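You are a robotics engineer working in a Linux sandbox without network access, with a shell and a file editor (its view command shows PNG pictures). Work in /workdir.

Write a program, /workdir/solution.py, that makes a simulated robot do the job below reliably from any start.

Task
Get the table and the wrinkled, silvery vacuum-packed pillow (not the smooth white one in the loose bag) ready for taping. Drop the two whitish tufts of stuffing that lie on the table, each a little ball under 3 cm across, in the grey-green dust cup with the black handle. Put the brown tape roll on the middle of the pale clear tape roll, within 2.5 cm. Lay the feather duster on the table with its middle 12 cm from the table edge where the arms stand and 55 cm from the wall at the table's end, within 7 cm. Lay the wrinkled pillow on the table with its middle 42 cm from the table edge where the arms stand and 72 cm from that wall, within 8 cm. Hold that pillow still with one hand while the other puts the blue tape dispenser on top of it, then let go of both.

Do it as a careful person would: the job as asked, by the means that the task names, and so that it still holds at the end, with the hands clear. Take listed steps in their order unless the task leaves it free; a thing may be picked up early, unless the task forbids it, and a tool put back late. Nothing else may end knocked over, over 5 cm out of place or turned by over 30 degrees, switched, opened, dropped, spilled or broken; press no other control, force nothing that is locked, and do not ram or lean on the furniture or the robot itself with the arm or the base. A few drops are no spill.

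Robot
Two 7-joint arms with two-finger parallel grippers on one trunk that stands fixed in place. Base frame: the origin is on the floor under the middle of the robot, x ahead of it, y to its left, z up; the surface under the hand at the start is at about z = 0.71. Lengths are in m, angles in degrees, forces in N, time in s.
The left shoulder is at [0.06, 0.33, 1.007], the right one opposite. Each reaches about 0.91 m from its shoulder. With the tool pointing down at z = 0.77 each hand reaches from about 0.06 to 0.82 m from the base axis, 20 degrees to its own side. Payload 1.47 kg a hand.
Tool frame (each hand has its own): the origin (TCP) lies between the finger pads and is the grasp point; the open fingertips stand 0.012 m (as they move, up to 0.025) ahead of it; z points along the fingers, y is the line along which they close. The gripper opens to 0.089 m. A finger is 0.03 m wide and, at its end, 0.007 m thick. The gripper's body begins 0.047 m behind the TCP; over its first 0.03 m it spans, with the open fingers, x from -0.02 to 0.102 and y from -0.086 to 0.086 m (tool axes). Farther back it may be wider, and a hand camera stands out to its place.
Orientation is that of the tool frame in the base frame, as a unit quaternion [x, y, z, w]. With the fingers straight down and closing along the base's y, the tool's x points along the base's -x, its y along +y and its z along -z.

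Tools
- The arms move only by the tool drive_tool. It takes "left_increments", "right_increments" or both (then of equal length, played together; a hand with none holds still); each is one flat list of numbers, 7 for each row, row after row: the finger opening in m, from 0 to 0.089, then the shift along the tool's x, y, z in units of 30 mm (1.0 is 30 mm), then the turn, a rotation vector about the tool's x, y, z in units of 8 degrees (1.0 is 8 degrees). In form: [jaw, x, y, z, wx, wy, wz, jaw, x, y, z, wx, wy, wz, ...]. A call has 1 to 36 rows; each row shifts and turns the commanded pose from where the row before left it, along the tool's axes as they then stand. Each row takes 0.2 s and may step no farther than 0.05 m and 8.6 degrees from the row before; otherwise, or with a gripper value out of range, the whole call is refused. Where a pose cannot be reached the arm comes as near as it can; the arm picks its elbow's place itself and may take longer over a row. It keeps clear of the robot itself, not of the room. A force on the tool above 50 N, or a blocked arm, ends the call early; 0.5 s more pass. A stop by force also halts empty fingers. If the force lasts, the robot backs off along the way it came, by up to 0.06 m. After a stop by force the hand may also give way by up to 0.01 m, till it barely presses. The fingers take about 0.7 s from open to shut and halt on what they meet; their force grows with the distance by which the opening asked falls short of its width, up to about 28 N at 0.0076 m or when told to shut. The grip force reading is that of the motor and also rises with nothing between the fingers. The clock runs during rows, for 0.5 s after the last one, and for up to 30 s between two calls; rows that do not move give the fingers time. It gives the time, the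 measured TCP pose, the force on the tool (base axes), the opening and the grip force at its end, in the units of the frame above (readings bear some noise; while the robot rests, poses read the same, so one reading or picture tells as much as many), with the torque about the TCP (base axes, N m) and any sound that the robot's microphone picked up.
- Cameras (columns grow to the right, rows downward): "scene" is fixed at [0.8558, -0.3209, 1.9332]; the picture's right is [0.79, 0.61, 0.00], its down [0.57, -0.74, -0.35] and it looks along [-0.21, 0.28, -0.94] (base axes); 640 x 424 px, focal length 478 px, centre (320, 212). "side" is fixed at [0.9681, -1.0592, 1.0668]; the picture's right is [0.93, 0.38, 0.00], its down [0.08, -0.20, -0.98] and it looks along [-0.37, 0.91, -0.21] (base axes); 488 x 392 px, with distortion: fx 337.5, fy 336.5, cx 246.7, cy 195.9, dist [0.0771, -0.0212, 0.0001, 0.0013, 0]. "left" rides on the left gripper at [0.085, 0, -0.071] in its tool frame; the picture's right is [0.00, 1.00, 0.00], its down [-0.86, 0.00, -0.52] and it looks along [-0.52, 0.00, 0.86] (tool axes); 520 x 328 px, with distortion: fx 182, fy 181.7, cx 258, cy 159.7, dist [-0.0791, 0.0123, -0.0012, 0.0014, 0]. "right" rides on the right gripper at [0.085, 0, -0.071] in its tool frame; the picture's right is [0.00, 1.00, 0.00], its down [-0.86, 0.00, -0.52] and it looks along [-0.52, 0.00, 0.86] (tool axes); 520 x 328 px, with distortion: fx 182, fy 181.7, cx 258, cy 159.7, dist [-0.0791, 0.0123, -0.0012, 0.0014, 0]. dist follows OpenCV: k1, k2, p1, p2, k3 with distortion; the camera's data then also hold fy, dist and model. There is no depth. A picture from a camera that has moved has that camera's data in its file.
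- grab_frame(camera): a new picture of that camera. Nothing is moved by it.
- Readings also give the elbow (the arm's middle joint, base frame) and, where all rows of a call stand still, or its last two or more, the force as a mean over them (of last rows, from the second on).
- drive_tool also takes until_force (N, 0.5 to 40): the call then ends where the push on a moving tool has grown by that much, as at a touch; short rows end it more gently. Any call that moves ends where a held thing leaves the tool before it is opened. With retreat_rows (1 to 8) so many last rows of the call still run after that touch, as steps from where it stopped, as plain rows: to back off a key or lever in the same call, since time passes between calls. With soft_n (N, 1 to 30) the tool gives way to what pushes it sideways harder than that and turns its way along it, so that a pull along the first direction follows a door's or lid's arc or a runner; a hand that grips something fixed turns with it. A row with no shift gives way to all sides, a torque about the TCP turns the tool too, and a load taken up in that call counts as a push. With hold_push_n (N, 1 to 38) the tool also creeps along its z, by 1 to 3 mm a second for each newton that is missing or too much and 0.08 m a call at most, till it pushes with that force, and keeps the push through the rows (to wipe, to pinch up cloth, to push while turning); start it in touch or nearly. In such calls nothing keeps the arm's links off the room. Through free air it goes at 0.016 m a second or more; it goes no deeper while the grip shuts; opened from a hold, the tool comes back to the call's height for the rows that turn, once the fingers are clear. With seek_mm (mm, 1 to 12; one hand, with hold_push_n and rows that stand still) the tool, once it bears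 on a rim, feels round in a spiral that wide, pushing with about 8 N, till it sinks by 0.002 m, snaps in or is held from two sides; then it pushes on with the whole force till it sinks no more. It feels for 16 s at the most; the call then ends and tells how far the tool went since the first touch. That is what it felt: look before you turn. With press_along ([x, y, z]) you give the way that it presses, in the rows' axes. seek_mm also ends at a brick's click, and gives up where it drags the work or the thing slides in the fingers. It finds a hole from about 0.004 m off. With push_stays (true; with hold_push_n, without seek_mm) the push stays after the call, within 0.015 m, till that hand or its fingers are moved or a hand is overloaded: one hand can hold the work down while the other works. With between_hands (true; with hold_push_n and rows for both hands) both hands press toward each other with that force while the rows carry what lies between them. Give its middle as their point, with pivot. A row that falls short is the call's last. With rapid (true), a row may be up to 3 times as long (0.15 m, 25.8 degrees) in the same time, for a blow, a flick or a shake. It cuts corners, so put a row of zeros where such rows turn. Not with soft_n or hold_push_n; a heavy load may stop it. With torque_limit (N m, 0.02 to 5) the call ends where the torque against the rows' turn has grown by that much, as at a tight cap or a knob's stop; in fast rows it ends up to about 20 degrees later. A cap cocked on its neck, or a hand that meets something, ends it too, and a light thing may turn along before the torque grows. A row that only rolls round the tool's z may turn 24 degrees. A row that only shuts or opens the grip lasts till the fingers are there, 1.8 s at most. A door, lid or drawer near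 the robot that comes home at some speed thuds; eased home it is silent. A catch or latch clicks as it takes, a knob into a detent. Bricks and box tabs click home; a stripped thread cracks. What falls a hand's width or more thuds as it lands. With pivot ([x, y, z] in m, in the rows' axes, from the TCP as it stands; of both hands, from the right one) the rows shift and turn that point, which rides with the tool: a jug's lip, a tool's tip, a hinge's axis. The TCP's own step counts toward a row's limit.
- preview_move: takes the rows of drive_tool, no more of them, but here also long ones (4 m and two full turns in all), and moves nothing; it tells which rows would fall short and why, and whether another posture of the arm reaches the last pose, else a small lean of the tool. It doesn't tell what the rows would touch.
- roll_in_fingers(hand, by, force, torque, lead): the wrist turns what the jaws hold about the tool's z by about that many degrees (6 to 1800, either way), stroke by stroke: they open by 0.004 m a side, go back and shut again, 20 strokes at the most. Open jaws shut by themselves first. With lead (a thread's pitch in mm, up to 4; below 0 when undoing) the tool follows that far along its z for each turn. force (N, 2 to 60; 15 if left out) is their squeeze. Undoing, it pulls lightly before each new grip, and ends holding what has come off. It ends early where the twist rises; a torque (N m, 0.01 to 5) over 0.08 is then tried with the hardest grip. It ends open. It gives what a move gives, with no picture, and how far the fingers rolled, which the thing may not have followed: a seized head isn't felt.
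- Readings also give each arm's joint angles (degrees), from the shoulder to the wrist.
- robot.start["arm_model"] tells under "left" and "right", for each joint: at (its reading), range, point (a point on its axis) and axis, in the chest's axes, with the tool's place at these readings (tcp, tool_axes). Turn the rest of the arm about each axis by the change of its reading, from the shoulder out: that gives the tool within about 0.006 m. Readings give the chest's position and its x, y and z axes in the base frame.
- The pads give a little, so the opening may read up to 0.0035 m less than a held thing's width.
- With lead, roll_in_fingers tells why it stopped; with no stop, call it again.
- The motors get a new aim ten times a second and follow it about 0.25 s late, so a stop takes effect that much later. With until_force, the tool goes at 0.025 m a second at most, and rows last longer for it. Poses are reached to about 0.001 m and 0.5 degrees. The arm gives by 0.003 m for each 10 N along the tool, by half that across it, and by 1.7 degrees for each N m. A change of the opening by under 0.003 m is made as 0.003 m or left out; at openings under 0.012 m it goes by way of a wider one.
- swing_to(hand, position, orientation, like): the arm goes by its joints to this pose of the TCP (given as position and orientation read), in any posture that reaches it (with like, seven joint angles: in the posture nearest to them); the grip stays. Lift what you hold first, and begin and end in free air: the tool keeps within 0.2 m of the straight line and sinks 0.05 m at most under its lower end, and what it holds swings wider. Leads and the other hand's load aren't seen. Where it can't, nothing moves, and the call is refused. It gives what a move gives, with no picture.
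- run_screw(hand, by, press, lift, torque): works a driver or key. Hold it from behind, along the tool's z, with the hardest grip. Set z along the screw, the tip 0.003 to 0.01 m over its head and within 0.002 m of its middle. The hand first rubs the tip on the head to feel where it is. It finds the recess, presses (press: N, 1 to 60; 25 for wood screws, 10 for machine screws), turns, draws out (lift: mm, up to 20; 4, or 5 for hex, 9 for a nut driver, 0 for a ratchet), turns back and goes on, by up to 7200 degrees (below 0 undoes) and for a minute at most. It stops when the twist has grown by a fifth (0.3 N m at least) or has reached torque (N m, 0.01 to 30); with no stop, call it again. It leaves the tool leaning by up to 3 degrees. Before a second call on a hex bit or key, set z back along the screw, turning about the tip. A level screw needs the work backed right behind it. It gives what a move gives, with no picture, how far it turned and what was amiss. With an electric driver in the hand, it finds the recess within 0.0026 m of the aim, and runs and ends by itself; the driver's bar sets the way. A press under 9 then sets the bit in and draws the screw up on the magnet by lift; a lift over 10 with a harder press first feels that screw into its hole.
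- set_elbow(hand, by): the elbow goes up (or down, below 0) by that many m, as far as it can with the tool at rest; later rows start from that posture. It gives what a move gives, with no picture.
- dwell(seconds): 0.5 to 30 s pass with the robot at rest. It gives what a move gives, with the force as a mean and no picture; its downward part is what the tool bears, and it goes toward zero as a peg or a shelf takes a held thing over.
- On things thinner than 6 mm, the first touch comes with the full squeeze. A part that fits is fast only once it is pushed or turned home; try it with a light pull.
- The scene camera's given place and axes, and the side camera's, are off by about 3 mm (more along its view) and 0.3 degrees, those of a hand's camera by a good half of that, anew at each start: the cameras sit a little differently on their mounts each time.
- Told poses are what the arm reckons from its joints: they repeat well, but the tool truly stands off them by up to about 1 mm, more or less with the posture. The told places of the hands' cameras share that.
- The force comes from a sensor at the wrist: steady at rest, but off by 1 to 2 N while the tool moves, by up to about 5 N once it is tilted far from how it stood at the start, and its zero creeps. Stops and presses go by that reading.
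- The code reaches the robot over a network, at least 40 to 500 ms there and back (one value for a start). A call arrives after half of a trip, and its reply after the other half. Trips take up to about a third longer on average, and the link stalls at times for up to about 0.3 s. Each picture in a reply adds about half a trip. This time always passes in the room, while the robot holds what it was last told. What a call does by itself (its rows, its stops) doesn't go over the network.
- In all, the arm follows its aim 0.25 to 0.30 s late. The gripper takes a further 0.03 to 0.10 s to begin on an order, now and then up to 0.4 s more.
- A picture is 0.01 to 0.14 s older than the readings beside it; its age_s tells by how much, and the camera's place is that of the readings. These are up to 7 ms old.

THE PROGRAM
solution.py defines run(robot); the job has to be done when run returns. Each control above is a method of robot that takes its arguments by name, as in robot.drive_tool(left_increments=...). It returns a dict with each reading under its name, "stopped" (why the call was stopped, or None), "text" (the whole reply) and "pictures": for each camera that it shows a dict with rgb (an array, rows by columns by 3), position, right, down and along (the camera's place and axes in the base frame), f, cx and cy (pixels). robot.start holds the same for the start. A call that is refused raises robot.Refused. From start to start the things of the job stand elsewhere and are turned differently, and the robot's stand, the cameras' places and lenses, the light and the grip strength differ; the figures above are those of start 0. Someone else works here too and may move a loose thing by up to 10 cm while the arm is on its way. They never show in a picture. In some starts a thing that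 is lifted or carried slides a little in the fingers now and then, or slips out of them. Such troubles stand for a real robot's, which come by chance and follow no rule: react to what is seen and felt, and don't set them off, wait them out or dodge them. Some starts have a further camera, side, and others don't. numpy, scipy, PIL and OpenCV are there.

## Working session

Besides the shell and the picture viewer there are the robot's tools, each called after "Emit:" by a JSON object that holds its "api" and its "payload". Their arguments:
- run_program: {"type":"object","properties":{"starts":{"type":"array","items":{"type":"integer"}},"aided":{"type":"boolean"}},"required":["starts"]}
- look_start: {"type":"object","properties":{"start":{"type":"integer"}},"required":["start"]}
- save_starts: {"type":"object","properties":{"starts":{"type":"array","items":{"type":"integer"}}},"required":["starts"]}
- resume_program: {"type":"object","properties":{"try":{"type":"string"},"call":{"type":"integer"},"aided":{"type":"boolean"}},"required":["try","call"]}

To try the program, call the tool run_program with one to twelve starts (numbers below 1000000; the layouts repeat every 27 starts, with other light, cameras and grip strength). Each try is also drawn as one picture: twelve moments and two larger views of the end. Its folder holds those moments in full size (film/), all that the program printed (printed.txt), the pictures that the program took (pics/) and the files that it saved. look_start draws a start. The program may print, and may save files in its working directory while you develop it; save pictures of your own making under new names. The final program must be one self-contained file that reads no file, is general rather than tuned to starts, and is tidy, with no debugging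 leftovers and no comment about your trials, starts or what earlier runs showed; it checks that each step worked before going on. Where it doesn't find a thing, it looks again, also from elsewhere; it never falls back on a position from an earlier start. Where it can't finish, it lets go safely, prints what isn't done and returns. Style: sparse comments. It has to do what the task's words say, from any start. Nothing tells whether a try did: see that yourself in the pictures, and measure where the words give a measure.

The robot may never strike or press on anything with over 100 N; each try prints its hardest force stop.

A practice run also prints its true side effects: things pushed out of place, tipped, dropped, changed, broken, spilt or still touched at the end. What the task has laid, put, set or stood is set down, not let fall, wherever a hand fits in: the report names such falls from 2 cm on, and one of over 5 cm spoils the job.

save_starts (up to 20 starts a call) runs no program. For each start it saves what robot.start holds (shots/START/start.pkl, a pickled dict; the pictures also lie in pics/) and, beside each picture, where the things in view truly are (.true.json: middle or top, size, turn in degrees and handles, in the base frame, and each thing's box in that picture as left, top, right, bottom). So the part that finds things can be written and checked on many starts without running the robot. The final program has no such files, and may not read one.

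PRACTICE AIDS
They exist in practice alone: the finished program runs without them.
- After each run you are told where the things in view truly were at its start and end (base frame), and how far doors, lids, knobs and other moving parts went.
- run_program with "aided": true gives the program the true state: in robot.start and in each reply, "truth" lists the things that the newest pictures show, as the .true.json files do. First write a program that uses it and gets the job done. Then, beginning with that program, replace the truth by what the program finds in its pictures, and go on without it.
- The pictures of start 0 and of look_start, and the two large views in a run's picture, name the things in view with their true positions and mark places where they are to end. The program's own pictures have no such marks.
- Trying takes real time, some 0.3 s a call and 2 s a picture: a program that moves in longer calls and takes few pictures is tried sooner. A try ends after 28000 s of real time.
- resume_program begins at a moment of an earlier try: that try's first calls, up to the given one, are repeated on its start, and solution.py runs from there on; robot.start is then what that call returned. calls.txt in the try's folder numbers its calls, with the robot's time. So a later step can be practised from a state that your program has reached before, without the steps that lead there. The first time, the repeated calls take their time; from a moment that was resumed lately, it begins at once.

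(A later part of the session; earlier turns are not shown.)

Emit:
{"api": "run_program", "payload": {"starts": [95,107,98,86,89,91,72,79,85,87,92,94]}}

```text
start 95: the program ran to its end; ended at 508 s after 293 calls; force stops 0; side effects: none; picture: runs/042_start95/film.png
truly, at the start (base frame, m): stuffing tuft middle [0.403, -0.046, 0.715], turned 96.0 degrees; dust cup middle [0.412, -0.313, 0.771], turned -6.0 degrees; stuffing tuft middle [0.539, -0.299, 0.715], turned 73.0 degrees; packing tape roll middle [0.455, 0.532, 0.734], turned 102.0 degrees; packing tape roll middle [0.268, 0.504, 0.734], turned -84.0 degrees; feather duster middle [0.93, 0.486, 0.727], turned -170.0 degrees; packing table back strip top [0.315, -0.15, 0.71], turned 90.0 degrees; vacuum-packed pillow middle [0.82, 0.041, 0.74]; packing table middle [0.64, -0.107, 0.355], turned 90.0 degrees; tape dispenser middle [0.564, 0.387, 0.74], turned -75.0 degrees; tape brake middle [0.519, 0.414, 0.74], turned to -0.0 degrees (shut 0.0, open 2.0); packing tape roll middle [0.533, 0.377, 0.74], turned to 0.0 degrees (shut 0.0, open 360.0); shipping label middle [0.5, 0.24, 0.71], turned -98.0 degrees
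truly, at the end (base frame, m): stuffing tuft middle [0.445, -0.335, 0.719], turned 6.0 degrees; dust cup middle [0.412, -0.313, 0.771], turned -6.0 degrees; stuffing tuft middle [0.469, -0.355, 0.72], turned -99.0 degrees; packing tape roll middle [0.267, 0.504, 0.782], turned 101.0 degrees; packing tape roll middle [0.268, 0.504, 0.734], turned -84.0 degrees; feather duster middle [0.299, 0.142, 0.727], turned 71.0 degrees; packing table back strip top [0.315, -0.15, 0.71], turned 90.0 degrees; vacuum-packed pillow middle [0.606, -0.014, 0.74]; packing table middle [0.64, -0.107, 0.355], turned 90.0 degrees; tape dispenser middle [0.604, 0.001, 0.802], turned -160.0 degrees; shipping label middle [0.5, 0.24, 0.71], turned -98.0 degrees; packing tape roll middle [0.591, 0.031, 0.802], turned to -0.6 degrees (shut 0.0, open 360.0); tape brake middle [0.626, 0.048, 0.803], turned to -0.0 degrees (shut 0.0, open 2.0)
truly, parts that move: tape brake turns from 0 (shut) to 2 (open) degrees: -0 at the start, -0 to -0 on the way, -0 at the end; packing tape roll turns from 0 (shut) to 360 (open) degrees: 0 at the start, 0 to 0 on the way, 0 at the end; packing tape roll turns from 0 (shut) to 360 (open) degrees: -0.7 at the start, -0.7 to -0.7 on the way, -0.7 at the end; packing tape roll turns from 0 (shut) to 360 (open) degrees: -0.7 at the start, -0.7 to -0.7 on the way, -0.7 at the end; packing tape roll turns from 0 (shut) to 360 (open) degrees: -0.5 at the start, -0.6 to -0.5 on the way, -0.6 at the end; packing tape roll turns from 0 (shut) to 360 (open) degrees: -0.6 at the start, -0.6 to -0.6 on the way, -0.6 at the end; packing tape roll turns from 0 (shut) to 360 (open) degrees: -0.6 at the start, -0.6 to -0.6 on the way, -0.6 at the end; packing tape roll turns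 from 0 (shut) to 360 (open) degrees: -0.6 at the start, -0.6 to -0.6 on the way, -0.6 at the end

start 107: the program ran to its end; ended at 476 s after 300 calls; force stops 0; side effects: none; picture: runs/042_start107/film.png
truly, at the start (base frame, m): stuffing tuft middle [0.669, -0.358, 0.715], turned -126.0 degrees; dust cup middle [0.361, -0.414, 0.771], turned -144.0 degrees; stuffing tuft middle [0.461, -0.238, 0.715], turned -83.0 degrees; packing tape roll middle [0.597, 0.359, 0.734], turned 6.0 degrees; packing tape roll middle [0.337, 0.444, 0.734], turned 106.0 degrees; feather duster middle [0.93, 0.386, 0.727], turned -170.0 degrees; packing table back strip top [0.315, -0.25, 0.71], turned 90.0 degrees; vacuum-packed pillow middle [0.82, -0.059, 0.74]; packing table middle [0.64, -0.207, 0.355], turned 90.0 degrees; tape dispenser middle [0.381, 0.121, 0.74], turned 124.0 degrees; packing tape roll middle [0.407, 0.141, 0.74], turned to 0.0 degrees (shut 0.0, open 360.0); tape brake middle [0.432, 0.111, 0.74], turned to -0.0 degrees (shut 0.0, open 2.0); shipping label middle [0.5, 0.14, 0.71], turned -98.0 degrees
truly, at the end (base frame, m): stuffing tuft middle [0.391, -0.353, 0.719], turned 11.0 degrees; dust cup middle [0.361, -0.414, 0.771], turned -144.0 degrees; stuffing tuft middle [0.361, -0.362, 0.719], turned -95.0 degrees; packing tape roll middle [0.34, 0.446, 0.782], turned 3.0 degrees; packing tape roll middle [0.337, 0.444, 0.734], turned 106.0 degrees; feather duster middle [0.304, 0.049, 0.727], turned 82.0 degrees; packing table back strip top [0.315, -0.25, 0.71], turned 90.0 degrees; vacuum-packed pillow middle [0.593, -0.117, 0.74]; packing table middle [0.64, -0.207, 0.355], turned 90.0 degrees; tape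 dispenser middle [0.597, -0.09, 0.802], turned 128.0 degrees; shipping label middle [0.5, 0.14, 0.71], turned -98.0 degrees
truly, parts that move: packing tape roll turns from 0 (shut) to 360 (open) degrees: 0 at the start, 0 to 0 on the way, 0 at the end; tape brake turns from 0 (shut) to 2 (open) degrees: -0 at the start, -0 to -0 on the way, -0 at the end; packing tape roll turns from 0 (shut) to 360 (open) degrees: 0.2 at the start, 0.2 to 0.2 on the way, 0.2 at the end; packing tape roll turns from 0 (shut) to 360 (open) degrees: 0.2 at the start, 0.2 to 0.2 on the way, 0.2 at the end; packing tape roll turns from 0 (shut) to 360 (open) degrees: 0.1 at the start, 0.1 to 0.1 on the way, 0.1 at the end; packing tape roll turns from 0 (shut) to 360 (open) degrees: 0.1 at the start, 0.1 to 0.1 on the way, 0.1 at the end; packing tape roll turns from 0 (shut) to 360 (open) degrees: 0.1 at the start, 0.1 to 0.1 on the way, 0.1 at the end; packing tape roll turns from 0 (shut) to 360 (open) degrees: 0.1 at the start, 0.1 to 0.1 on the way, 0.1 at the end

start 98: the program ran to its end; ended at 544 s after 336 calls; force stops 0; side effects: none; picture: runs/042_start98/film.png
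truly, at the start (base frame, m): stuffing tuft middle [0.325, -0.101, 0.715], turned 2.0 degrees; dust cup middle [0.391, -0.485, 0.771], turned -86.0 degrees; stuffing tuft middle [0.519, -0.308, 0.715], turned -121.0 degrees; packing tape roll middle [0.484, 0.297, 0.734], turned 66.0 degrees; packing tape roll middle [0.273, 0.414, 0.734], turned 7.0 degrees; feather duster middle [0.93, 0.386, 0.727], turned -170.0 degrees; packing table back strip top [0.315, -0.25, 0.71], turned 90.0 degrees; vacuum-packed pillow middle [0.82, -0.059, 0.74]; packing table middle [0.64, -0.207, 0.355], turned 90.0 degrees; tape dispenser middle [0.257, 0.185, 0.74], turned -180.0 degrees; tape brake middle [0.294, 0.221, 0.74], turned to -0.0 degrees (shut 0.0, open 2.0); packing tape roll middle [0.255, 0.217, 0.74], turned to 0.0 degrees (shut 0.0, open 360.0); shipping label middle [0.5, 0.14, 0.71], turned -98.0 degrees
truly, at the end (base frame, m): stuffing tuft middle [0.333, -0.446, 0.719], turned -119.0 degrees; dust cup middle [0.391, -0.485, 0.771], turned -86.0 degrees; stuffing tuft middle [0.342, -0.43, 0.721], turned 148.0 degrees; packing tape roll middle [0.271, 0.414, 0.782], turned 52.0 degrees; packing tape roll middle [0.273, 0.414, 0.734], turned 7.0 degrees; feather duster middle [0.33, 0.065, 0.727], turned -118.0 degrees; packing table back strip top [0.315, -0.25, 0.71], turned 90.0 degrees; vacuum-packed pillow middle [0.604, -0.112, 0.74]; packing table middle [0.64, -0.207, 0.355], turned 90.0 degrees; tape dispenser middle [0.594, -0.09, 0.802], turned 172.0 degrees; shipping label middle [0.5, 0.14, 0.71], turned -98.0 degrees
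truly, parts that move: tape brake turns from 0 (shut) to 2 (open) degrees: -0 at the start, -0 to -0 on the way, -0 at the end; packing tape roll turns from 0 (shut) to 360 (open) degrees: 0 at the start, 0 to 0 on the way, 0 at the end; packing tape roll turns from 0 (shut) to 360 (open) degrees: 1 at the start, 1 to 1 on the way, 1 at the end; packing tape roll turns from 0 (shut) to 360 (open) degrees: 1 at the start, 1 to 1 on the way, 1 at the end; packing tape roll turns from 0 (shut) to 360 (open) degrees: 0.7 at the start, 0.7 to 0.7 on the way, 0.7 at the end; packing tape roll turns from 0 (shut) to 360 (open) degrees: 0.7 at the start, 0.7 to 0.7 on the way, 0.7 at the end; packing tape roll turns from 0 (shut) to 360 (open) degrees: 0.7 at the start, 0.7 to 0.7 on the way, 0.7 at the end; packing tape roll turns from 0 (shut) to 360 (open) degrees: 0.7 at the start, 0.7 to 0.7 on the way, 0.7 at the end
Trouble: the left arm does not get there: out of reach

start 86: the program ran to its end; ended at 498 s after 285 calls; force stops 0; side effects: none; picture: runs/042_start86/film.png
truly, at the start (base frame, m): stuffing tuft middle [0.345, -0.026, 0.715], turned 54.0 degrees; dust cup middle [0.434, -0.403, 0.771], turned -13.0 degrees; stuffing tuft middle [0.639, -0.332, 0.715], turned 62.0 degrees; packing tape roll middle [0.461, 0.531, 0.734], turned -139.0 degrees; packing tape roll middle [0.309, 0.375, 0.734], turned -85.0 degrees; feather duster middle [0.93, 0.386, 0.727], turned -170.0 degrees; packing table back strip top [0.315, -0.25, 0.71], turned 90.0 degrees; vacuum-packed pillow middle [0.82, -0.059, 0.74]; packing table middle [0.64, -0.207, 0.355], turned 90.0 degrees; tape dispenser middle [0.619, 0.163, 0.74], turned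 -46.0 degrees; shipping label middle [0.5, 0.14, 0.71], turned -98.0 degrees
truly, at the end (base frame, m): stuffing tuft middle [0.474, -0.428, 0.719], turned -29.0 degrees; dust cup middle [0.434, -0.403, 0.771], turned -13.0 degrees; stuffing tuft middle [0.459, -0.473, 0.719], turned 63.0 degrees; packing tape roll middle [0.309, 0.374, 0.782], turned -144.0 degrees; packing tape roll middle [0.309, 0.375, 0.734], turned -85.0 degrees; feather duster middle [0.305, 0.049, 0.727], turned 81.0 degrees; packing table back strip top [0.315, -0.25, 0.71], turned 90.0 degrees; vacuum-packed pillow middle [0.631, -0.103, 0.74]; packing table middle [0.64, -0.207, 0.355], turned 90.0 degrees; tape dispenser middle [0.631, -0.077, 0.803], turned -158.0 degrees; shipping label middle [0.5, 0.14, 0.71], turned -98.0 degrees
truly, parts that move: tape brake turns from 0 (shut) to 2 (open) degrees: -0 at the start, -0 to -0 on the way, -0 at the end; packing tape roll turns from 0 (shut) to 360 (open) degrees: 0 at the start, 0 to 0 on the way, 0 at the end; packing tape roll turns from 0 (shut) to 360 (open) degrees: 0.1 at the start, 0.1 to 0.1 on the way, 0.1 at the end; packing tape roll turns from 0 (shut) to 360 (open) degrees: 0.1 at the start, 0.1 to 0.1 on the way, 0.1 at the end; packing tape roll turns from 0 (shut) to 360 (open) degrees: 0.3 at the start, 0.3 to 0.3 on the way, 0.3 at the end; packing tape roll turns from 0 (shut) to 360 (open) degrees: -13.5 at the start, -13.5 to -13.5 on the way, -13.5 at the end; packing tape roll turns from 0 (shut) to 360 (open) degrees: -13.5 at the start, -13.5 to -13.5 on the way, -13.5 at the end; packing tape roll turns from 0 (shut) to 360 (open) degrees: -12 at the start, -12 to -12 on the way, -12 at the end

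start 89: the program ran to its end; ended at 477 s after 290 calls; force stops 1, the hardest at 50 N; side effects: none; picture: runs/042_start89/film.png
truly, at the start (base frame, m): stuffing tuft middle [0.553, -0.302, 0.715], turned 171.0 degrees; dust cup middle [0.381, -0.443, 0.771], turned -60.0 degrees; stuffing tuft middle [0.519, -0.258, 0.715], turned -145.0 degrees; packing tape roll middle [0.519, 0.531, 0.734], turned -133.0 degrees; packing tape roll middle [0.263, 0.422, 0.734], turned -1.0 degrees; feather duster middle [0.93, 0.386, 0.727], turned -170.0 degrees; packing table back strip top [0.315, -0.25, 0.71], turned 90.0 degrees; vacuum-packed pillow middle [0.82, -0.059, 0.74]; packing table middle [0.64, -0.207, 0.355], turned 90.0 degrees; tape dispenser middle [0.468, 0.368, 0.74], turned -49.0 degrees; packing tape roll middle [0.445, 0.345, 0.74], turned to 0.0 degrees (shut 0.0, open 360.0); tape brake middle [0.416, 0.372, 0.74], turned to -0.0 degrees (shut 0.0, open 2.0); shipping label middle [0.5, 0.14, 0.71], turned -98.0 degrees
truly, at the end (base frame, m): stuffing tuft middle [0.337, -0.421, 0.719], turned 160.0 degrees; dust cup middle [0.381, -0.443, 0.771], turned -60.0 degrees; stuffing tuft middle [0.307, -0.438, 0.719], turned 87.0 degrees; packing tape roll middle [0.26, 0.418, 0.782], turned -16.0 degrees; packing tape roll middle [0.263, 0.422, 0.734], turned -1.0 degrees; feather duster middle [0.303, 0.045, 0.727], turned 81.0 degrees; packing table back strip top [0.315, -0.25, 0.71], turned 90.0 degrees; vacuum-packed pillow middle [0.598, -0.118, 0.74]; packing table middle [0.64, -0.207, 0.355], turned 90.0 degrees; tape dispenser middle [0.603, -0.093, 0.802], turned -155.0 degrees; shipping label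 middle [0.5, 0.14, 0.71], turned -98.0 degrees
truly, parts that move: packing tape roll turns from 0 (shut) to 360 (open) degrees: 0 at the start, 0 to 0 on the way, 0 at the end; tape brake turns from 0 (shut) to 2 (open) degrees: -0 at the start, -0 to -0 on the way, -0 at the end; packing tape roll turns from 0 (shut) to 360 (open) degrees: 0.1 at the start, 0.1 to 0.1 on the way, 0.1 at the end; packing tape roll turns from 0 (shut) to 360 (open) degrees: 0.2 at the start, 0.2 to 0.2 on the way, 0.2 at the end; packing tape roll turns from 0 (shut) to 360 (open) degrees: 0.2 at the start, 0.2 to 0.2 on the way, 0.2 at the end; packing tape roll turns from 0 (shut) to 360 (open) degrees: 0.6 at the start, 0.5 to 0.6 on the way, 0.5 at the end; packing tape roll turns from 0 (shut) to 360 (open) degrees: 0.5 at the start, 0.5 to 0.5 on the way, 0.5 at the end; packing tape roll turns from 0 (shut) to 360 (open) degrees: 0.5 at the start, 0.5 to 0.5 on the way, 0.5 at the end

start 91: the program ran to its end; ended at 455 s after 286 calls; force stops 0; side effects: none; picture: runs/042_start91/film.png
truly, at the start (base frame, m): stuffing tuft middle [0.319, -0.093, 0.715], turned -174.0 degrees; dust cup middle [0.351, -0.453, 0.771], turned 30.0 degrees; stuffing tuft middle [0.652, -0.362, 0.715], turned -14.0 degrees; packing tape roll middle [0.512, 0.288, 0.734], turned 72.0 degrees; packing tape roll middle [0.31, 0.46, 0.734], turned 75.0 degrees; feather duster middle [0.93, 0.386, 0.727], turned -170.0 degrees; packing table back strip top [0.315, -0.25, 0.71], turned 90.0 degrees; vacuum-packed pillow middle [0.82, -0.059, 0.74]; packing table middle [0.64, -0.207, 0.355], turned 90.0 degrees; tape dispenser middle [0.363, 0.18, 0.74],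 turned 92.0 degrees; packing tape roll middle [0.395, 0.183, 0.74], turned to 0.0 degrees (shut 0.0, open 360.0); tape brake middle [0.4, 0.144, 0.74], turned to -0.0 degrees (shut 0.0, open 2.0); shipping label middle [0.5, 0.14, 0.71], turned -98.0 degrees
truly, at the end (base frame, m): stuffing tuft middle [0.41, -0.459, 0.719], turned -145.0 degrees; dust cup middle [0.351, -0.453, 0.771], turned 30.0 degrees; stuffing tuft middle [0.421, -0.487, 0.718], turned 71.0 degrees; packing tape roll middle [0.312, 0.462, 0.782], turned 73.0 degrees; packing tape roll middle [0.31, 0.46, 0.734], turned 75.0 degrees; feather duster middle [0.302, 0.051, 0.727], turned 82.0 degrees; packing table back strip top [0.315, -0.25, 0.71], turned 90.0 degrees; vacuum-packed pillow middle [0.598, -0.113, 0.74]; packing table middle [0.64, -0.207, 0.355], turned 90.0 degrees; tape dispenser middle [0.599, -0.086, 0.803], turned 94.0 degrees; shipping label middle [0.5, 0.14, 0.71], turned -98.0 degrees; tape brake middle [0.638, -0.12, 0.801], turned to -0.0 degrees (shut 0.0, open 2.0)
truly, parts that move: packing tape roll turns from 0 (shut) to 360 (open) degrees: 0 at the start, 0 to 0 on the way, 0 at the end; tape brake turns from 0 (shut) to 2 (open) degrees: -0 at the start, -0 to -0 on the way, -0 at the end; packing tape roll turns from 0 (shut) to 360 (open) degrees: -0.1 at the start, -0.1 to -0.1 on the way, -0.1 at the end; packing tape roll turns from 0 (shut) to 360 (open) degrees: -0.1 at the start, -0.1 to -0.1 on the way, -0.1 at the end; packing tape roll turns from 0 (shut) to 360 (open) degrees: 2.2 at the start, 2.2 to 2.2 on the way, 2.2 at the end; packing tape roll turns from 0 (shut) to 360 (open) degrees: 2.2 at the start, 2.2 to 2.2 on the way, 2.2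 at the end; packing tape roll turns from 0 (shut) to 360 (open) degrees: 2.2 at the start, 2.2 to 2.2 on the way, 2.2 at the end; packing tape roll turns from 0 (shut) to 360 (open) degrees: 2.2 at the start, 2.2 to 2.2 on the way, 2.2 at the end

start 72: the program ran to its end; ended at 577 s after 283 calls; force stops 0; side effects: none; picture: runs/042_start72/film.png
truly, at the start (base frame, m): stuffing tuft middle [0.424, -0.284, 0.715], turned 94.0 degrees; dust cup middle [0.414, -0.492, 0.771], turned 45.0 degrees; stuffing tuft middle [0.497, -0.139, 0.715], turned 176.0 degrees; packing tape roll middle [0.466, 0.49, 0.734], turned 162.0 degrees; packing tape roll middle [0.296, 0.428, 0.734], turned 101.0 degrees; feather duster middle [0.93, 0.386, 0.727], turned -170.0 degrees; packing table back strip top [0.315, -0.25, 0.71], turned 90.0 degrees; vacuum-packed pillow middle [0.82, -0.059, 0.74]; packing table middle [0.64, -0.207, 0.355], turned 90.0 degrees; tape dispenser middle [0.311, 0.131, 0.74], turned 97.0 degrees; packing tape roll middle [0.343, 0.137, 0.74], turned to 0.0 degrees (shut 0.0, open 360.0); tape brake middle [0.352, 0.099, 0.74], turned to -0.0 degrees (shut 0.0, open 2.0); shipping label middle [0.5, 0.14, 0.71], turned -98.0 degrees
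truly, at the end (base frame, m): stuffing tuft middle [0.478, -0.502, 0.719], turned -12.0 degrees; dust cup middle [0.414, -0.492, 0.771], turned 45.0 degrees; stuffing tuft middle [0.484, -0.475, 0.718], turned 159.0 degrees; packing tape roll middle [0.293, 0.429, 0.782], turned 176.0 degrees; packing tape roll middle [0.296, 0.428, 0.734], turned 101.0 degrees; feather duster middle [0.304, 0.045, 0.727], turned 81.0 degrees; packing table back strip top [0.315, -0.25, 0.71], turned 90.0 degrees; vacuum-packed pillow middle [0.605, -0.117, 0.74]; packing table middle [0.64, -0.207, 0.355], turned 90.0 degrees; tape dispenser middle [0.605, -0.09, 0.803], turned 105.0 degrees; shipping label middle [0.5, 0.14, 0.71], turned -98.0 degrees
truly, parts that move: packing tape roll turns from 0 (shut) to 360 (open) degrees: 0 at the start, 0 to 0 on the way, 0 at the end; tape brake turns from 0 (shut) to 2 (open) degrees: -0 at the start, -0 to -0 on the way, -0 at the end; packing tape roll turns from 0 (shut) to 360 (open) degrees: -0.9 at the start, -0.9 to -0.9 on the way, -0.9 at the end; packing tape roll turns from 0 (shut) to 360 (open) degrees: -0.9 at the start, -0.9 to -0.9 on the way, -0.9 at the end; packing tape roll turns from 0 (shut) to 360 (open) degrees: -1.1 at the start, -1.1 to -1.1 on the way, -1.1 at the end; packing tape roll turns from 0 (shut) to 360 (open) degrees: -1.1 at the start, -1.1 to -1.1 on the way, -1.1 at the end; packing tape roll turns from 0 (shut) to 360 (open) degrees: -1.1 at the start, -1.1 to -1.1 on the way, -1.1 at the end; packing tape roll turns from 0 (shut) to 360 (open) degrees: -1.1 at the start, -1.1 to -1.1 on the way, -1.1 at the end

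start 79: the program ran to its end; ended at 520 s after 292 calls; force stops 0; side effects: none; picture: runs/042_start79/film.png
truly, at the start (base frame, m): stuffing tuft middle [0.298, -0.156, 0.715], turned 180.0 degrees; dust cup middle [0.377, -0.324, 0.771], turned 62.0 degrees; stuffing tuft middle [0.618, -0.315, 0.715], turned -118.0 degrees; packing tape roll middle [0.62, 0.417, 0.734], turned 11.0 degrees; packing tape roll middle [0.299, 0.559, 0.734], turned 159.0 degrees; feather duster middle [0.93, 0.486, 0.727], turned -170.0 degrees; packing table back strip top [0.315, -0.15, 0.71], turned 90.0 degrees; vacuum-packed pillow middle [0.82, 0.041, 0.74]; packing table middle [0.64, -0.107, 0.355], turned 90.0 degrees; tape dispenser middle [0.328, 0.379, 0.74], turned -105.0 degrees; packing tape roll middle [0.296, 0.385, 0.74], turned to 0.0 degrees (shut 0.0, open 360.0); tape brake middle [0.302, 0.424, 0.74], turned to -0.0 degrees (shut 0.0, open 2.0); shipping label middle [0.5, 0.24, 0.71], turned -98.0 degrees
truly, at the end (base frame, m): stuffing tuft middle [0.434, -0.292, 0.721], turned -148.0 degrees; dust cup middle [0.377, -0.324, 0.771], turned 62.0 degrees; stuffing tuft middle [0.443, -0.346, 0.719], turned 89.0 degrees; packing tape roll middle [0.291, 0.557, 0.782], turned -33.0 degrees; packing tape roll middle [0.299, 0.559, 0.734], turned 159.0 degrees; feather duster middle [0.329, 0.151, 0.727], turned -118.0 degrees; packing table back strip top [0.315, -0.15, 0.71], turned 90.0 degrees; vacuum-packed pillow middle [0.595, -0.028, 0.74]; packing table middle [0.64, -0.107, 0.355], turned 90.0 degrees; tape dispenser middle [0.594, 0.005, 0.802], turned 154.0 degrees; shipping label middle [0.5, 0.24, 0.71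], turned -98.0 degrees; packing tape roll middle [0.607, 0.035, 0.802], turned to -1.1 degrees (shut 0.0, open 360.0); tape brake middle [0.643, 0.022, 0.801], turned to -0.0 degrees (shut 0.0, open 2.0)
truly, parts that move: packing tape roll turns from 0 (shut) to 360 (open) degrees: 0 at the start, 0 to 0 on the way, 0 at the end; tape brake turns from 0 (shut) to 2 (open) degrees: -0 at the start, -0 to -0 on the way, -0 at the end; packing tape roll turns from 0 (shut) to 360 (open) degrees: -1.2 at the start, -1.2 to -1.2 on the way, -1.2 at the end; packing tape roll turns from 0 (shut) to 360 (open) degrees: -1.2 at the start, -1.2 to -1.2 on the way, -1.2 at the end; packing tape roll turns from 0 (shut) to 360 (open) degrees: -1 at the start, -1 to -1 on the way, -1 at the end; packing tape roll turns from 0 (shut) to 360 (open) degrees: -1 at the start, -1 to -1 on the way, -1 at the end; packing tape roll turns from 0 (shut) to 360 (open) degrees: -1 at the start, -1 to -1 on the way, -1 at the end; packing tape roll turns from 0 (shut) to 360 (open) degrees: -1.1 at the start, -1.1 to -1.1 on the way, -1.1 at the end

start 85: the program ran to its end; ended at 529 s after 287 calls; force stops 0; side effects: none; picture: runs/042_start85/film.png
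truly, at the start (base frame, m): stuffing tuft middle [0.279, -0.262, 0.715], turned -18.0 degrees; dust cup middle [0.38, -0.439, 0.771], turned 111.0 degrees; stuffing tuft middle [0.586, -0.429, 0.715], turned -25.0 degrees; packing tape roll middle [0.499, 0.323, 0.734], turned 180.0 degrees; packing tape roll middle [0.29, 0.376, 0.734], turned 147.0 degrees; feather duster middle [0.93, 0.386, 0.727], turned -170.0 degrees; packing table back strip top [0.315, -0.25, 0.71], turned 90.0 degrees; vacuum-packed pillow middle [0.82, -0.059, 0.74]; packing table middle [0.64, -0.207, 0.355], turned 90.0 degrees; tape dispenser middle [0.653, 0.364, 0.74], turned -6.0 degrees
truly, at the end (base frame, m): stuffing tuft middle [0.346, -0.352, 0.72], turned 65.0 degrees; dust cup middle [0.329, -0.422, 0.771], turned 111.0 degrees; stuffing tuft middle [0.396, -0.447, 0.719], turned -14.0 degrees; packing tape roll middle [0.286, 0.375, 0.782], turned -124.0 degrees; packing tape roll middle [0.29, 0.376, 0.734], turned 147.0 degrees; feather duster middle [0.305, 0.049, 0.727], turned 81.0 degrees; packing table back strip top [0.315, -0.25, 0.71], turned 90.0 degrees; vacuum-packed pillow middle [0.606, -0.117, 0.74]; packing table middle [0.64, -0.207, 0.355], turned 90.0 degrees; tape dispenser middle [0.607, -0.093, 0.802], turned -166.0 degrees; shipping label middle [0.5, 0.14, 0.71], turned -98.0 degrees
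truly, parts that move: tape brake turns from 0 (shut) to 2 (open) degrees: -0 at the start, -0 to -0 on the way, -0 at the end; packing tape roll turns from 0 (shut) to 360 (open) degrees: 0 at the start, 0 to 0 on the way, 0 at the end; packing tape roll turns from 0 (shut) to 360 (open) degrees: 3.2 at the start, 3.2 to 3.2 on the way, 3.2 at the end; packing tape roll turns from 0 (shut) to 360 (open) degrees: 3.1 at the start, 3.1 to 3.1 on the way, 3.1 at the end; packing tape roll turns from 0 (shut) to 360 (open) degrees: 3.1 at the start, 3.1 to 3.1 on the way, 3.1 at the end; packing tape roll turns from 0 (shut) to 360 (open) degrees: 3.2 at the start, 3.2 to 3.2 on the way, 3.2 at the end; packing tape roll turns from 0 (shut) to 360 (open) degrees: 3.1 at the start, 3.1 to 3.1 on the way, 3.1 at the end; packing tape roll turns from 0 (shut) to 360 (open) degrees: 3.1 at the start, 3.1 to 3.1 on the way, 3.1 at the end

start 87: the program ran to its end; ended at 596 s after 307 calls; force stops 1, the hardest at 50 N; side effects: none; picture: runs/042_start87/film.png
truly, at the start (base frame, m): stuffing tuft middle [0.398, -0.189, 0.715], turned 12.0 degrees; dust cup middle [0.387, -0.386, 0.771], turned -37.0 degrees; stuffing tuft middle [0.592, -0.496, 0.715], turned 31.0 degrees; packing tape roll middle [0.543, 0.536, 0.734], turned 154.0 degrees; packing tape roll middle [0.332, 0.554, 0.734], turned 34.0 degrees; feather duster middle [0.93, 0.486, 0.727], turned -170.0 degrees; packing table back strip top [0.315, -0.15, 0.71], turned 90.0 degrees; vacuum-packed pillow middle [0.82, 0.041, 0.74]; packing table middle [0.64, -0.107, 0.355], turned 90.0 degrees; tape dispenser middle [0.393, 0.305, 0.74], turned 20.0 degrees; tape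 brake middle [0.371, 0.258, 0.74], turned to -0.0 degrees (shut 0.0, open 2.0); packing tape roll middle [0.406, 0.275, 0.74], turned to 0.0 degrees (shut 0.0, open 360.0); shipping label middle [0.5, 0.24, 0.71], turned -98.0 degrees
truly, at the end (base frame, m): stuffing tuft middle [0.387, -0.458, 0.721], turned -128.0 degrees; dust cup middle [0.387, -0.386, 0.771], turned -37.0 degrees; stuffing tuft middle [0.402, -0.439, 0.719], turned 45.0 degrees; packing tape roll middle [0.331, 0.551, 0.782], turned 154.0 degrees; packing tape roll middle [0.332, 0.554, 0.734], turned 34.0 degrees; feather duster middle [0.303, 0.141, 0.727], turned 81.0 degrees; packing table back strip top [0.315, -0.15, 0.71], turned 90.0 degrees; vacuum-packed pillow middle [0.598, -0.023, 0.74]; packing table middle [0.64, -0.107, 0.355], turned 90.0 degrees; tape dispenser middle [0.593, 0.009, 0.802], turned 149.0 degrees; shipping label middle [0.5, 0.24, 0.71], turned -98.0 degrees; packing tape roll middle [0.608, 0.037, 0.802], turned to 8.6 degrees (shut 0.0, open 360.0); tape brake middle [0.644, 0.021, 0.801], turned to -0.0 degrees (shut 0.0, open 2.0)
truly, parts that move: tape brake turns from 0 (shut) to 2 (open) degrees: -0 at the start, -0 to -0 on the way, -0 at the end; packing tape roll turns from 0 (shut) to 360 (open) degrees: 0 at the start, 0 to 0 on the way, 0 at the end; packing tape roll turns from 0 (shut) to 360 (open) degrees: -0.4 at the start, -0.4 to -0.4 on the way, -0.4 at the end; packing tape roll turns from 0 (shut) to 360 (open) degrees: -0.4 at the start, -0.4 to -0.4 on the way, -0.4 at the end; packing tape roll turns from 0 (shut) to 360 (open) degrees: -0.6 at the start, -0.6 to -0.6 on the way, -0.6 at the end; packing tape roll turns from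 0 (shut) to 360 (open) degrees: -0.6 at the start, -0.6 to -0.6 on the way, -0.6 at the end; packing tape roll turns from 0 (shut) to 360 (open) degrees: -0.6 at the start, -0.6 to -0.6 on the way, -0.6 at the end; packing tape roll turns from 0 (shut) to 360 (open) degrees: -0.6 at the start, -0.6 to -0.6 on the way, -0.6 at the end

start 92: the program ran to its end; ended at 549 s after 322 calls; force stops 0; side effects: none; picture: runs/042_start92/film.png
truly, at the start (base frame, m): stuffing tuft middle [0.349, -0.14, 0.715], turned 57.0 degrees; dust cup middle [0.364, -0.259, 0.771], turned 90.0 degrees; stuffing tuft middle [0.725, -0.429, 0.715], turned 86.0 degrees; packing tape roll middle [0.516, 0.588, 0.734], turned 29.0 degrees; packing tape roll middle [0.292, 0.547, 0.734], turned -149.0 degrees; feather duster middle [0.93, 0.486, 0.727], turned -170.0 degrees; packing table back strip top [0.315, -0.15, 0.71], turned 90.0 degrees; vacuum-packed pillow middle [0.82, 0.041, 0.74]; packing table middle [0.64, -0.107, 0.355], turned 90.0 degrees; tape dispenser middle [0.604, 0.298, 0.74], turned -169.0 degrees; shipping label middle [0.5, 0.24, 0.71], turned -98.0 degrees; packing tape roll middle [0.596, 0.329, 0.74], turned to 0.0 degrees (shut 0.0, open 360.0)
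truly, at the end (base frame, m): stuffing tuft middle [0.438, -0.218, 0.719], turned 162.0 degrees; dust cup middle [0.364, -0.259, 0.771], turned 90.0 degrees; stuffing tuft middle [0.401, -0.211, 0.719], turned 157.0 degrees; packing tape roll middle [0.292, 0.548, 0.782], turned 30.0 degrees; packing tape roll middle [0.292, 0.547, 0.734], turned -149.0 degrees; feather duster middle [0.302, 0.149, 0.727], turned 72.0 degrees; packing table back strip top [0.315, -0.15, 0.71], turned 90.0 degrees; vacuum-packed pillow middle [0.593, -0.012, 0.74]; packing table middle [0.64, -0.107, 0.355], turned 90.0 degrees; tape dispenser middle [0.589, 0.013, 0.803], turned 176.0 degrees; shipping label middle [0.5, 0.24, 0.71], turned -98.0 degrees; packing tape roll middle [0.589, 0.045, 0.803], turned to 4.8 degrees (shut 0.0, open 360.0); tape brake middle [0.629, 0.047, 0.803], turned to -0.0 degrees (shut 0.0, open 2.0)
truly, parts that move: packing tape roll turns from 0 (shut) to 360 (open) degrees: 0 at the start, 0 to 0 on the way, 0 at the end; tape brake turns from 0 (shut) to 2 (open) degrees: -0 at the start, -0 to -0 on the way, -0 at the end; packing tape roll turns from 0 (shut) to 360 (open) degrees: 0.1 at the start, 0.1 to 0.1 on the way, 0.1 at the end; packing tape roll turns from 0 (shut) to 360 (open) degrees: 0.1 at the start, 0.1 to 0.1 on the way, 0.1 at the end; packing tape roll turns from 0 (shut) to 360 (open) degrees: 5.7 at the start, 5.7 to 5.7 on the way, 5.7 at the end; packing tape roll turns from 0 (shut) to 360 (open) degrees: 5.7 at the start, 5.7 to 5.7 on the way, 5.7 at the end; packing tape roll turns from 0 (shut) to 360 (open) degrees: 5.7 at the start, 5.7 to 5.7 on the way, 5.7 at the end; packing tape roll turns from 0 (shut) to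 360 (open) degrees: 5.7 at the start, 5.7 to 5.7 on the way, 5.7 at the end

start 94: the program ran to its end; ended at 568 s after 323 calls; force stops 0; side effects: none; picture: runs/042_start94/film.png
truly, at the start (base frame, m): stuffing tuft middle [0.499, -0.337, 0.715], turned 129.0 degrees; dust cup middle [0.322, -0.282, 0.771], turned 90.0 degrees; stuffing tuft middle [0.46, -0.382, 0.715], turned 54.0 degrees; packing tape roll middle [0.481, 0.496, 0.734], turned 106.0 degrees; packing tape roll middle [0.42, 0.351, 0.734], turned 10.0 degrees; feather duster middle [0.93, 0.386, 0.727], turned -170.0 degrees; packing table back strip top [0.315, -0.25, 0.71], turned 90.0 degrees; vacuum-packed pillow middle [0.82, -0.059, 0.74]; packing table middle [0.64, -0.207, 0.355], turned 90.0 degrees; tape dispenser middle [0.624, 0.292, 0.74], turned -145.0 degrees
truly, at the end (base frame, m): stuffing tuft middle [0.332, -0.172, 0.719], turned 141.0 degrees; dust cup middle [0.291, -0.219, 0.771], turned 89.0 degrees; stuffing tuft middle [0.332, -0.196, 0.718], turned 157.0 degrees; packing tape roll middle [0.419, 0.352, 0.782], turned 103.0 degrees; packing tape roll middle [0.42, 0.351, 0.734], turned 10.0 degrees; feather duster middle [0.332, 0.049, 0.727], turned 121.0 degrees; packing table back strip top [0.315, -0.25, 0.71], turned 90.0 degrees; vacuum-packed pillow middle [0.601, -0.125, 0.74]; packing table middle [0.64, -0.207, 0.355], turned 90.0 degrees; tape dispenser middle [0.604, -0.099, 0.803], turned -159.0 degrees; shipping label middle [0.5, 0.14, 0.71], turned -98.0 degrees
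truly, parts that move: packing tape roll turns from 0 (shut) to 360 (open) degrees: 0 at the start, 0 to 0 on the way, 0 at the end; tape brake turns from 0 (shut) to 2 (open) degrees: -0 at the start, -0 to -0 on the way, -0 at the end; packing tape roll turns from 0 (shut) to 360 (open) degrees: 0.2 at the start, 0.2 to 0.2 on the way, 0.2 at the end; packing tape roll turns from 0 (shut) to 360 (open) degrees: 0.2 at the start, 0.2 to 0.2 on the way, 0.2 at the end; packing tape roll turns from 0 (shut) to 360 (open) degrees: 0.2 at the start, 0.2 to 0.2 on the way, 0.2 at the end; packing tape roll turns from 0 (shut) to 360 (open) degrees: 0.3 at the start, 0.3 to 0.3 on the way, 0.3 at the end; packing tape roll turns from 0 (shut) to 360 (open) degrees: 0.3 at the start, 0.3 to 0.3 on the way, 0.3 at the end; packing tape roll turns from 0 (shut) to 360 (open) degrees: 0.3 at the start, 0.3 to 0.3 on the way, 0.3 at the end
```

```bash
cd /workdir && cmp solution.py keep/v6_clean.py && echo same
python3 - <<'E'
import numpy as np
# start: wall, cup(x,y,yaw), tufts, brown, pale, duster, pillow, dispenser  (from the run's truth lines)
R={95:(.7,(.412,-.313,-6),[(.445,-.335,.719),(.469,-.355,.72)],(.267,.504,.782),(.268,.504),(.299,.142),(.606,-.014),(.604,.001,.802)),
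107:(.6,(.361,-.414,-144),[(.391,-.353,.719),(.361,-.362,.719)],(.34,.446,.782),(.337,.444),(.304,.049),(.593,-.117),(.597,-.09,.802)),
98:(.6,(.391,-.485,-86),[(.333,-.446,.719),(.342,-.43,.721)],(.271,.414,.782),(.273,.414),(.33,.065),(.604,-.112),(.594,-.09,.802)),
86:(.6,(.434,-.403,-13),[(.474,-.428,.719),(.459,-.473,.719)],(.309,.374,.782),(.309,.375),(.305,.049),(.631,-.103),(.631,-.077,.803)),
89:(.6,(.381,-.443,-60),[(.337,-.421,.719),(.307,-.438,.719)],(.26,.418,.782),(.263,.422),(.303,.045),(.598,-.118),(.603,-.093,.802)),
91:(.6,(.351,-.453,30),[(.41,-.459,.719),(.421,-.487,.718)],(.312,.462,.782),(.31,.46),(.302,.051),(.598,-.113),(.599,-.086,.803)),
72:(.6,(.414,-.492,45),[(.478,-.502,.719),(.484,-.475,.718)],(.293,.429,.782),(.296,.428),(.304,.045),(.605,-.117),(.605,-.09,.803)),
79:(.7,(.377,-.324,62),[(.434,-.292,.721),(.443,-.346,.719)],(.291,.557,.782),(.299,.559),(.329,.151),(.595,-.028),(.594,.005,.802)),
85:(.6,(.329,-.422,111),[(.346,-.352,.72),(.396,-.447,.719)],(.286,.375,.782),(.29,.376),(.305,.049),(.606,-.117),(.607,-.093,.802)),
87:(.7,(.387,-.386,-37),[(.387,-.458,.721),(.402,-.439,.719)],(.331,.551,.782),(.332,.554),(.303,.141),(.598,-.023),(.593,.009,.802)),
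92:(.7,(.364,-.259,90),[(.438,-.218,.719),(.401,-.211,.719)],(.292,.548,.782),(.292,.547),(.302,.149),(.593,-.012),(.589,.013,.803)),
94:(.6,(.291,-.219,89),[(.332,-.172,.719),(.332,-.196,.718)],(.419,.352,.782),(.42,.351),(.332,.049),(.601,-.125),(.604,-.099,.803))}
d=lambda a,b:1000*np.hypot(a[0]-b[0],a[1]-b[1])
for s,(w,c,T,b,p,du,pi,di) in R.items():
    a=np.radians(c[2]); M=np.array([[np.cos(a),np.sin(a)],[-np.sin(a),np.cos(a)]])
    e=[(np.abs(M@(np.array(t[:2])-c[:2])/(.084,.107))**2.7).sum()**(1/2.7) for t in T]
    print(s,'tufts (1=rim)',np.round(e,2),'roll %.0f duster %.0f pillow %.0f disp-pillow %.0f z %.3f'%(d(b,p),d(du,(.3,w-.55)),d(pi,(.6,w-.72)),d(di,pi),di[2]))
E
for s in 89 87; do echo "== $s"; awk 'NR>=48 && NR<=100' runs/042_start$s/calls.txt | awk '{printf "%s:%.1f%s ", $1,$2-p,substr($4,1,1); p=$2} END {print ""}'; ls runs/042_start$s/film; done
```

```text
same
95 tufts (1=rim) [0.43 0.76] roll 1 duster 8 pillow 8 disp-pillow 15 z 0.802
107 tufts (1=rim) [0.74 0.49] roll 4 duster 4 pillow 8 disp-pillow 27 z 0.802
98 tufts (1=rim) [0.66 0.76] roll 2 duster 34 pillow 9 disp-pillow 24 z 0.802
86 tufts (1=rim) [0.54 0.69] roll 1 duster 5 pillow 35 disp-pillow 26 z 0.803
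89 tufts (1=rim) [0.52 0.69] roll 5 duster 6 pillow 3 disp-pillow 25 z 0.802
91 tufts (1=rim) [0.62 0.73] roll 3 duster 2 pillow 7 disp-pillow 27 z 0.803
72 tufts (1=rim) [0.61 0.77] roll 3 duster 6 pillow 6 disp-pillow 27 z 0.803
79 tufts (1=rim) [0.69 0.64] roll 8 duster 29 pillow 9 disp-pillow 33 z 0.802
85 tufts (1=rim) [0.75 0.69] roll 4 duster 5 pillow 7 disp-pillow 24 z 0.802
87 tufts (1=rim) [0.68 0.57] roll 3 duster 9 pillow 4 disp-pillow 32 z 0.802
92 tufts (1=rim) [0.78 0.62] roll 1 duster 2 pillow 11 disp-pillow 25 z 0.803
94 tufts (1=rim) [0.63 0.44] roll 1 duster 32 pillow 5 disp-pillow 26 z 0.803
== 89
48:58.6g 49:1.9d 50:11.1s 51:1.9d 52:0.1g 53:2.1d 54:0.2g 55:2.9d 56:0.1g 57:1.8d 58:8.6d 59:0.9d 60:1.8d 61:1.9d 62:1.5d 63:1.3d 64:5.1d 65:0.3g 66:1.1d 67:4.7d 68:1.2d 69:1.7d 70:1.8d 71:1.9d 72:0.1g 73:3.5d 74:0.1g 75:2.4d 76:0.1g 77:1.3s 78:2.7d 79:0.1g 80:2.5d 81:7.9d 82:0.8d 83:1.7d 84:1.8d 85:1.1d 86:1.4d 87:1.2d 88:5.4d 89:0.2g 90:1.0d 91:4.9d 92:1.2d 93:1.9d 94:1.9d 95:1.8d 96:0.1g 97:3.0d 98:2.5d 99:0.1g 100:1.1d 
00_0s.png
01_23s.png
02_47s.png
03_72s.png
04_102s.png
05_127s.png
06_165s.png
07_209s.png
08_265s.png
09_315s.png
10_391s.png
11_477s.png
== 87
48:73.3d 49:8.0s 50:3.2d 51:0.4g 52:2.9d 53:8.2d 54:1.1d 55:1.9d 56:2.0d 57:1.2d 58:1.7d 59:1.6d 60:4.4d 61:0.4g 62:1.5d 63:4.9d 64:1.6d 65:2.1d 66:2.2d 67:2.1d 68:0.3g 69:4.3d 70:0.4g 71:2.9d 72:1.4s 73:1.4d 74:0.4g 75:2.1s 76:1.8d 77:1.5s 78:2.3d 79:0.4g 80:2.2d 81:8.1d 82:1.1d 83:2.0d 84:1.9d 85:1.6d 86:1.6d 87:7.3d 88:0.4g 89:1.7d 90:5.0d 91:1.5d 92:2.2d 93:2.1d 94:2.3d 95:0.3g 96:2.7d 97:3.0d 98:0.4g 99:1.5d 100:4.7d 
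00_0s.png
01_21s.png
02_51s.png
03_81s.png
04_110s.png
05_140s.png
06_193s.png
07_244s.png
08_312s.png
09_389s.png
10_507s.png
11_596s.png
```

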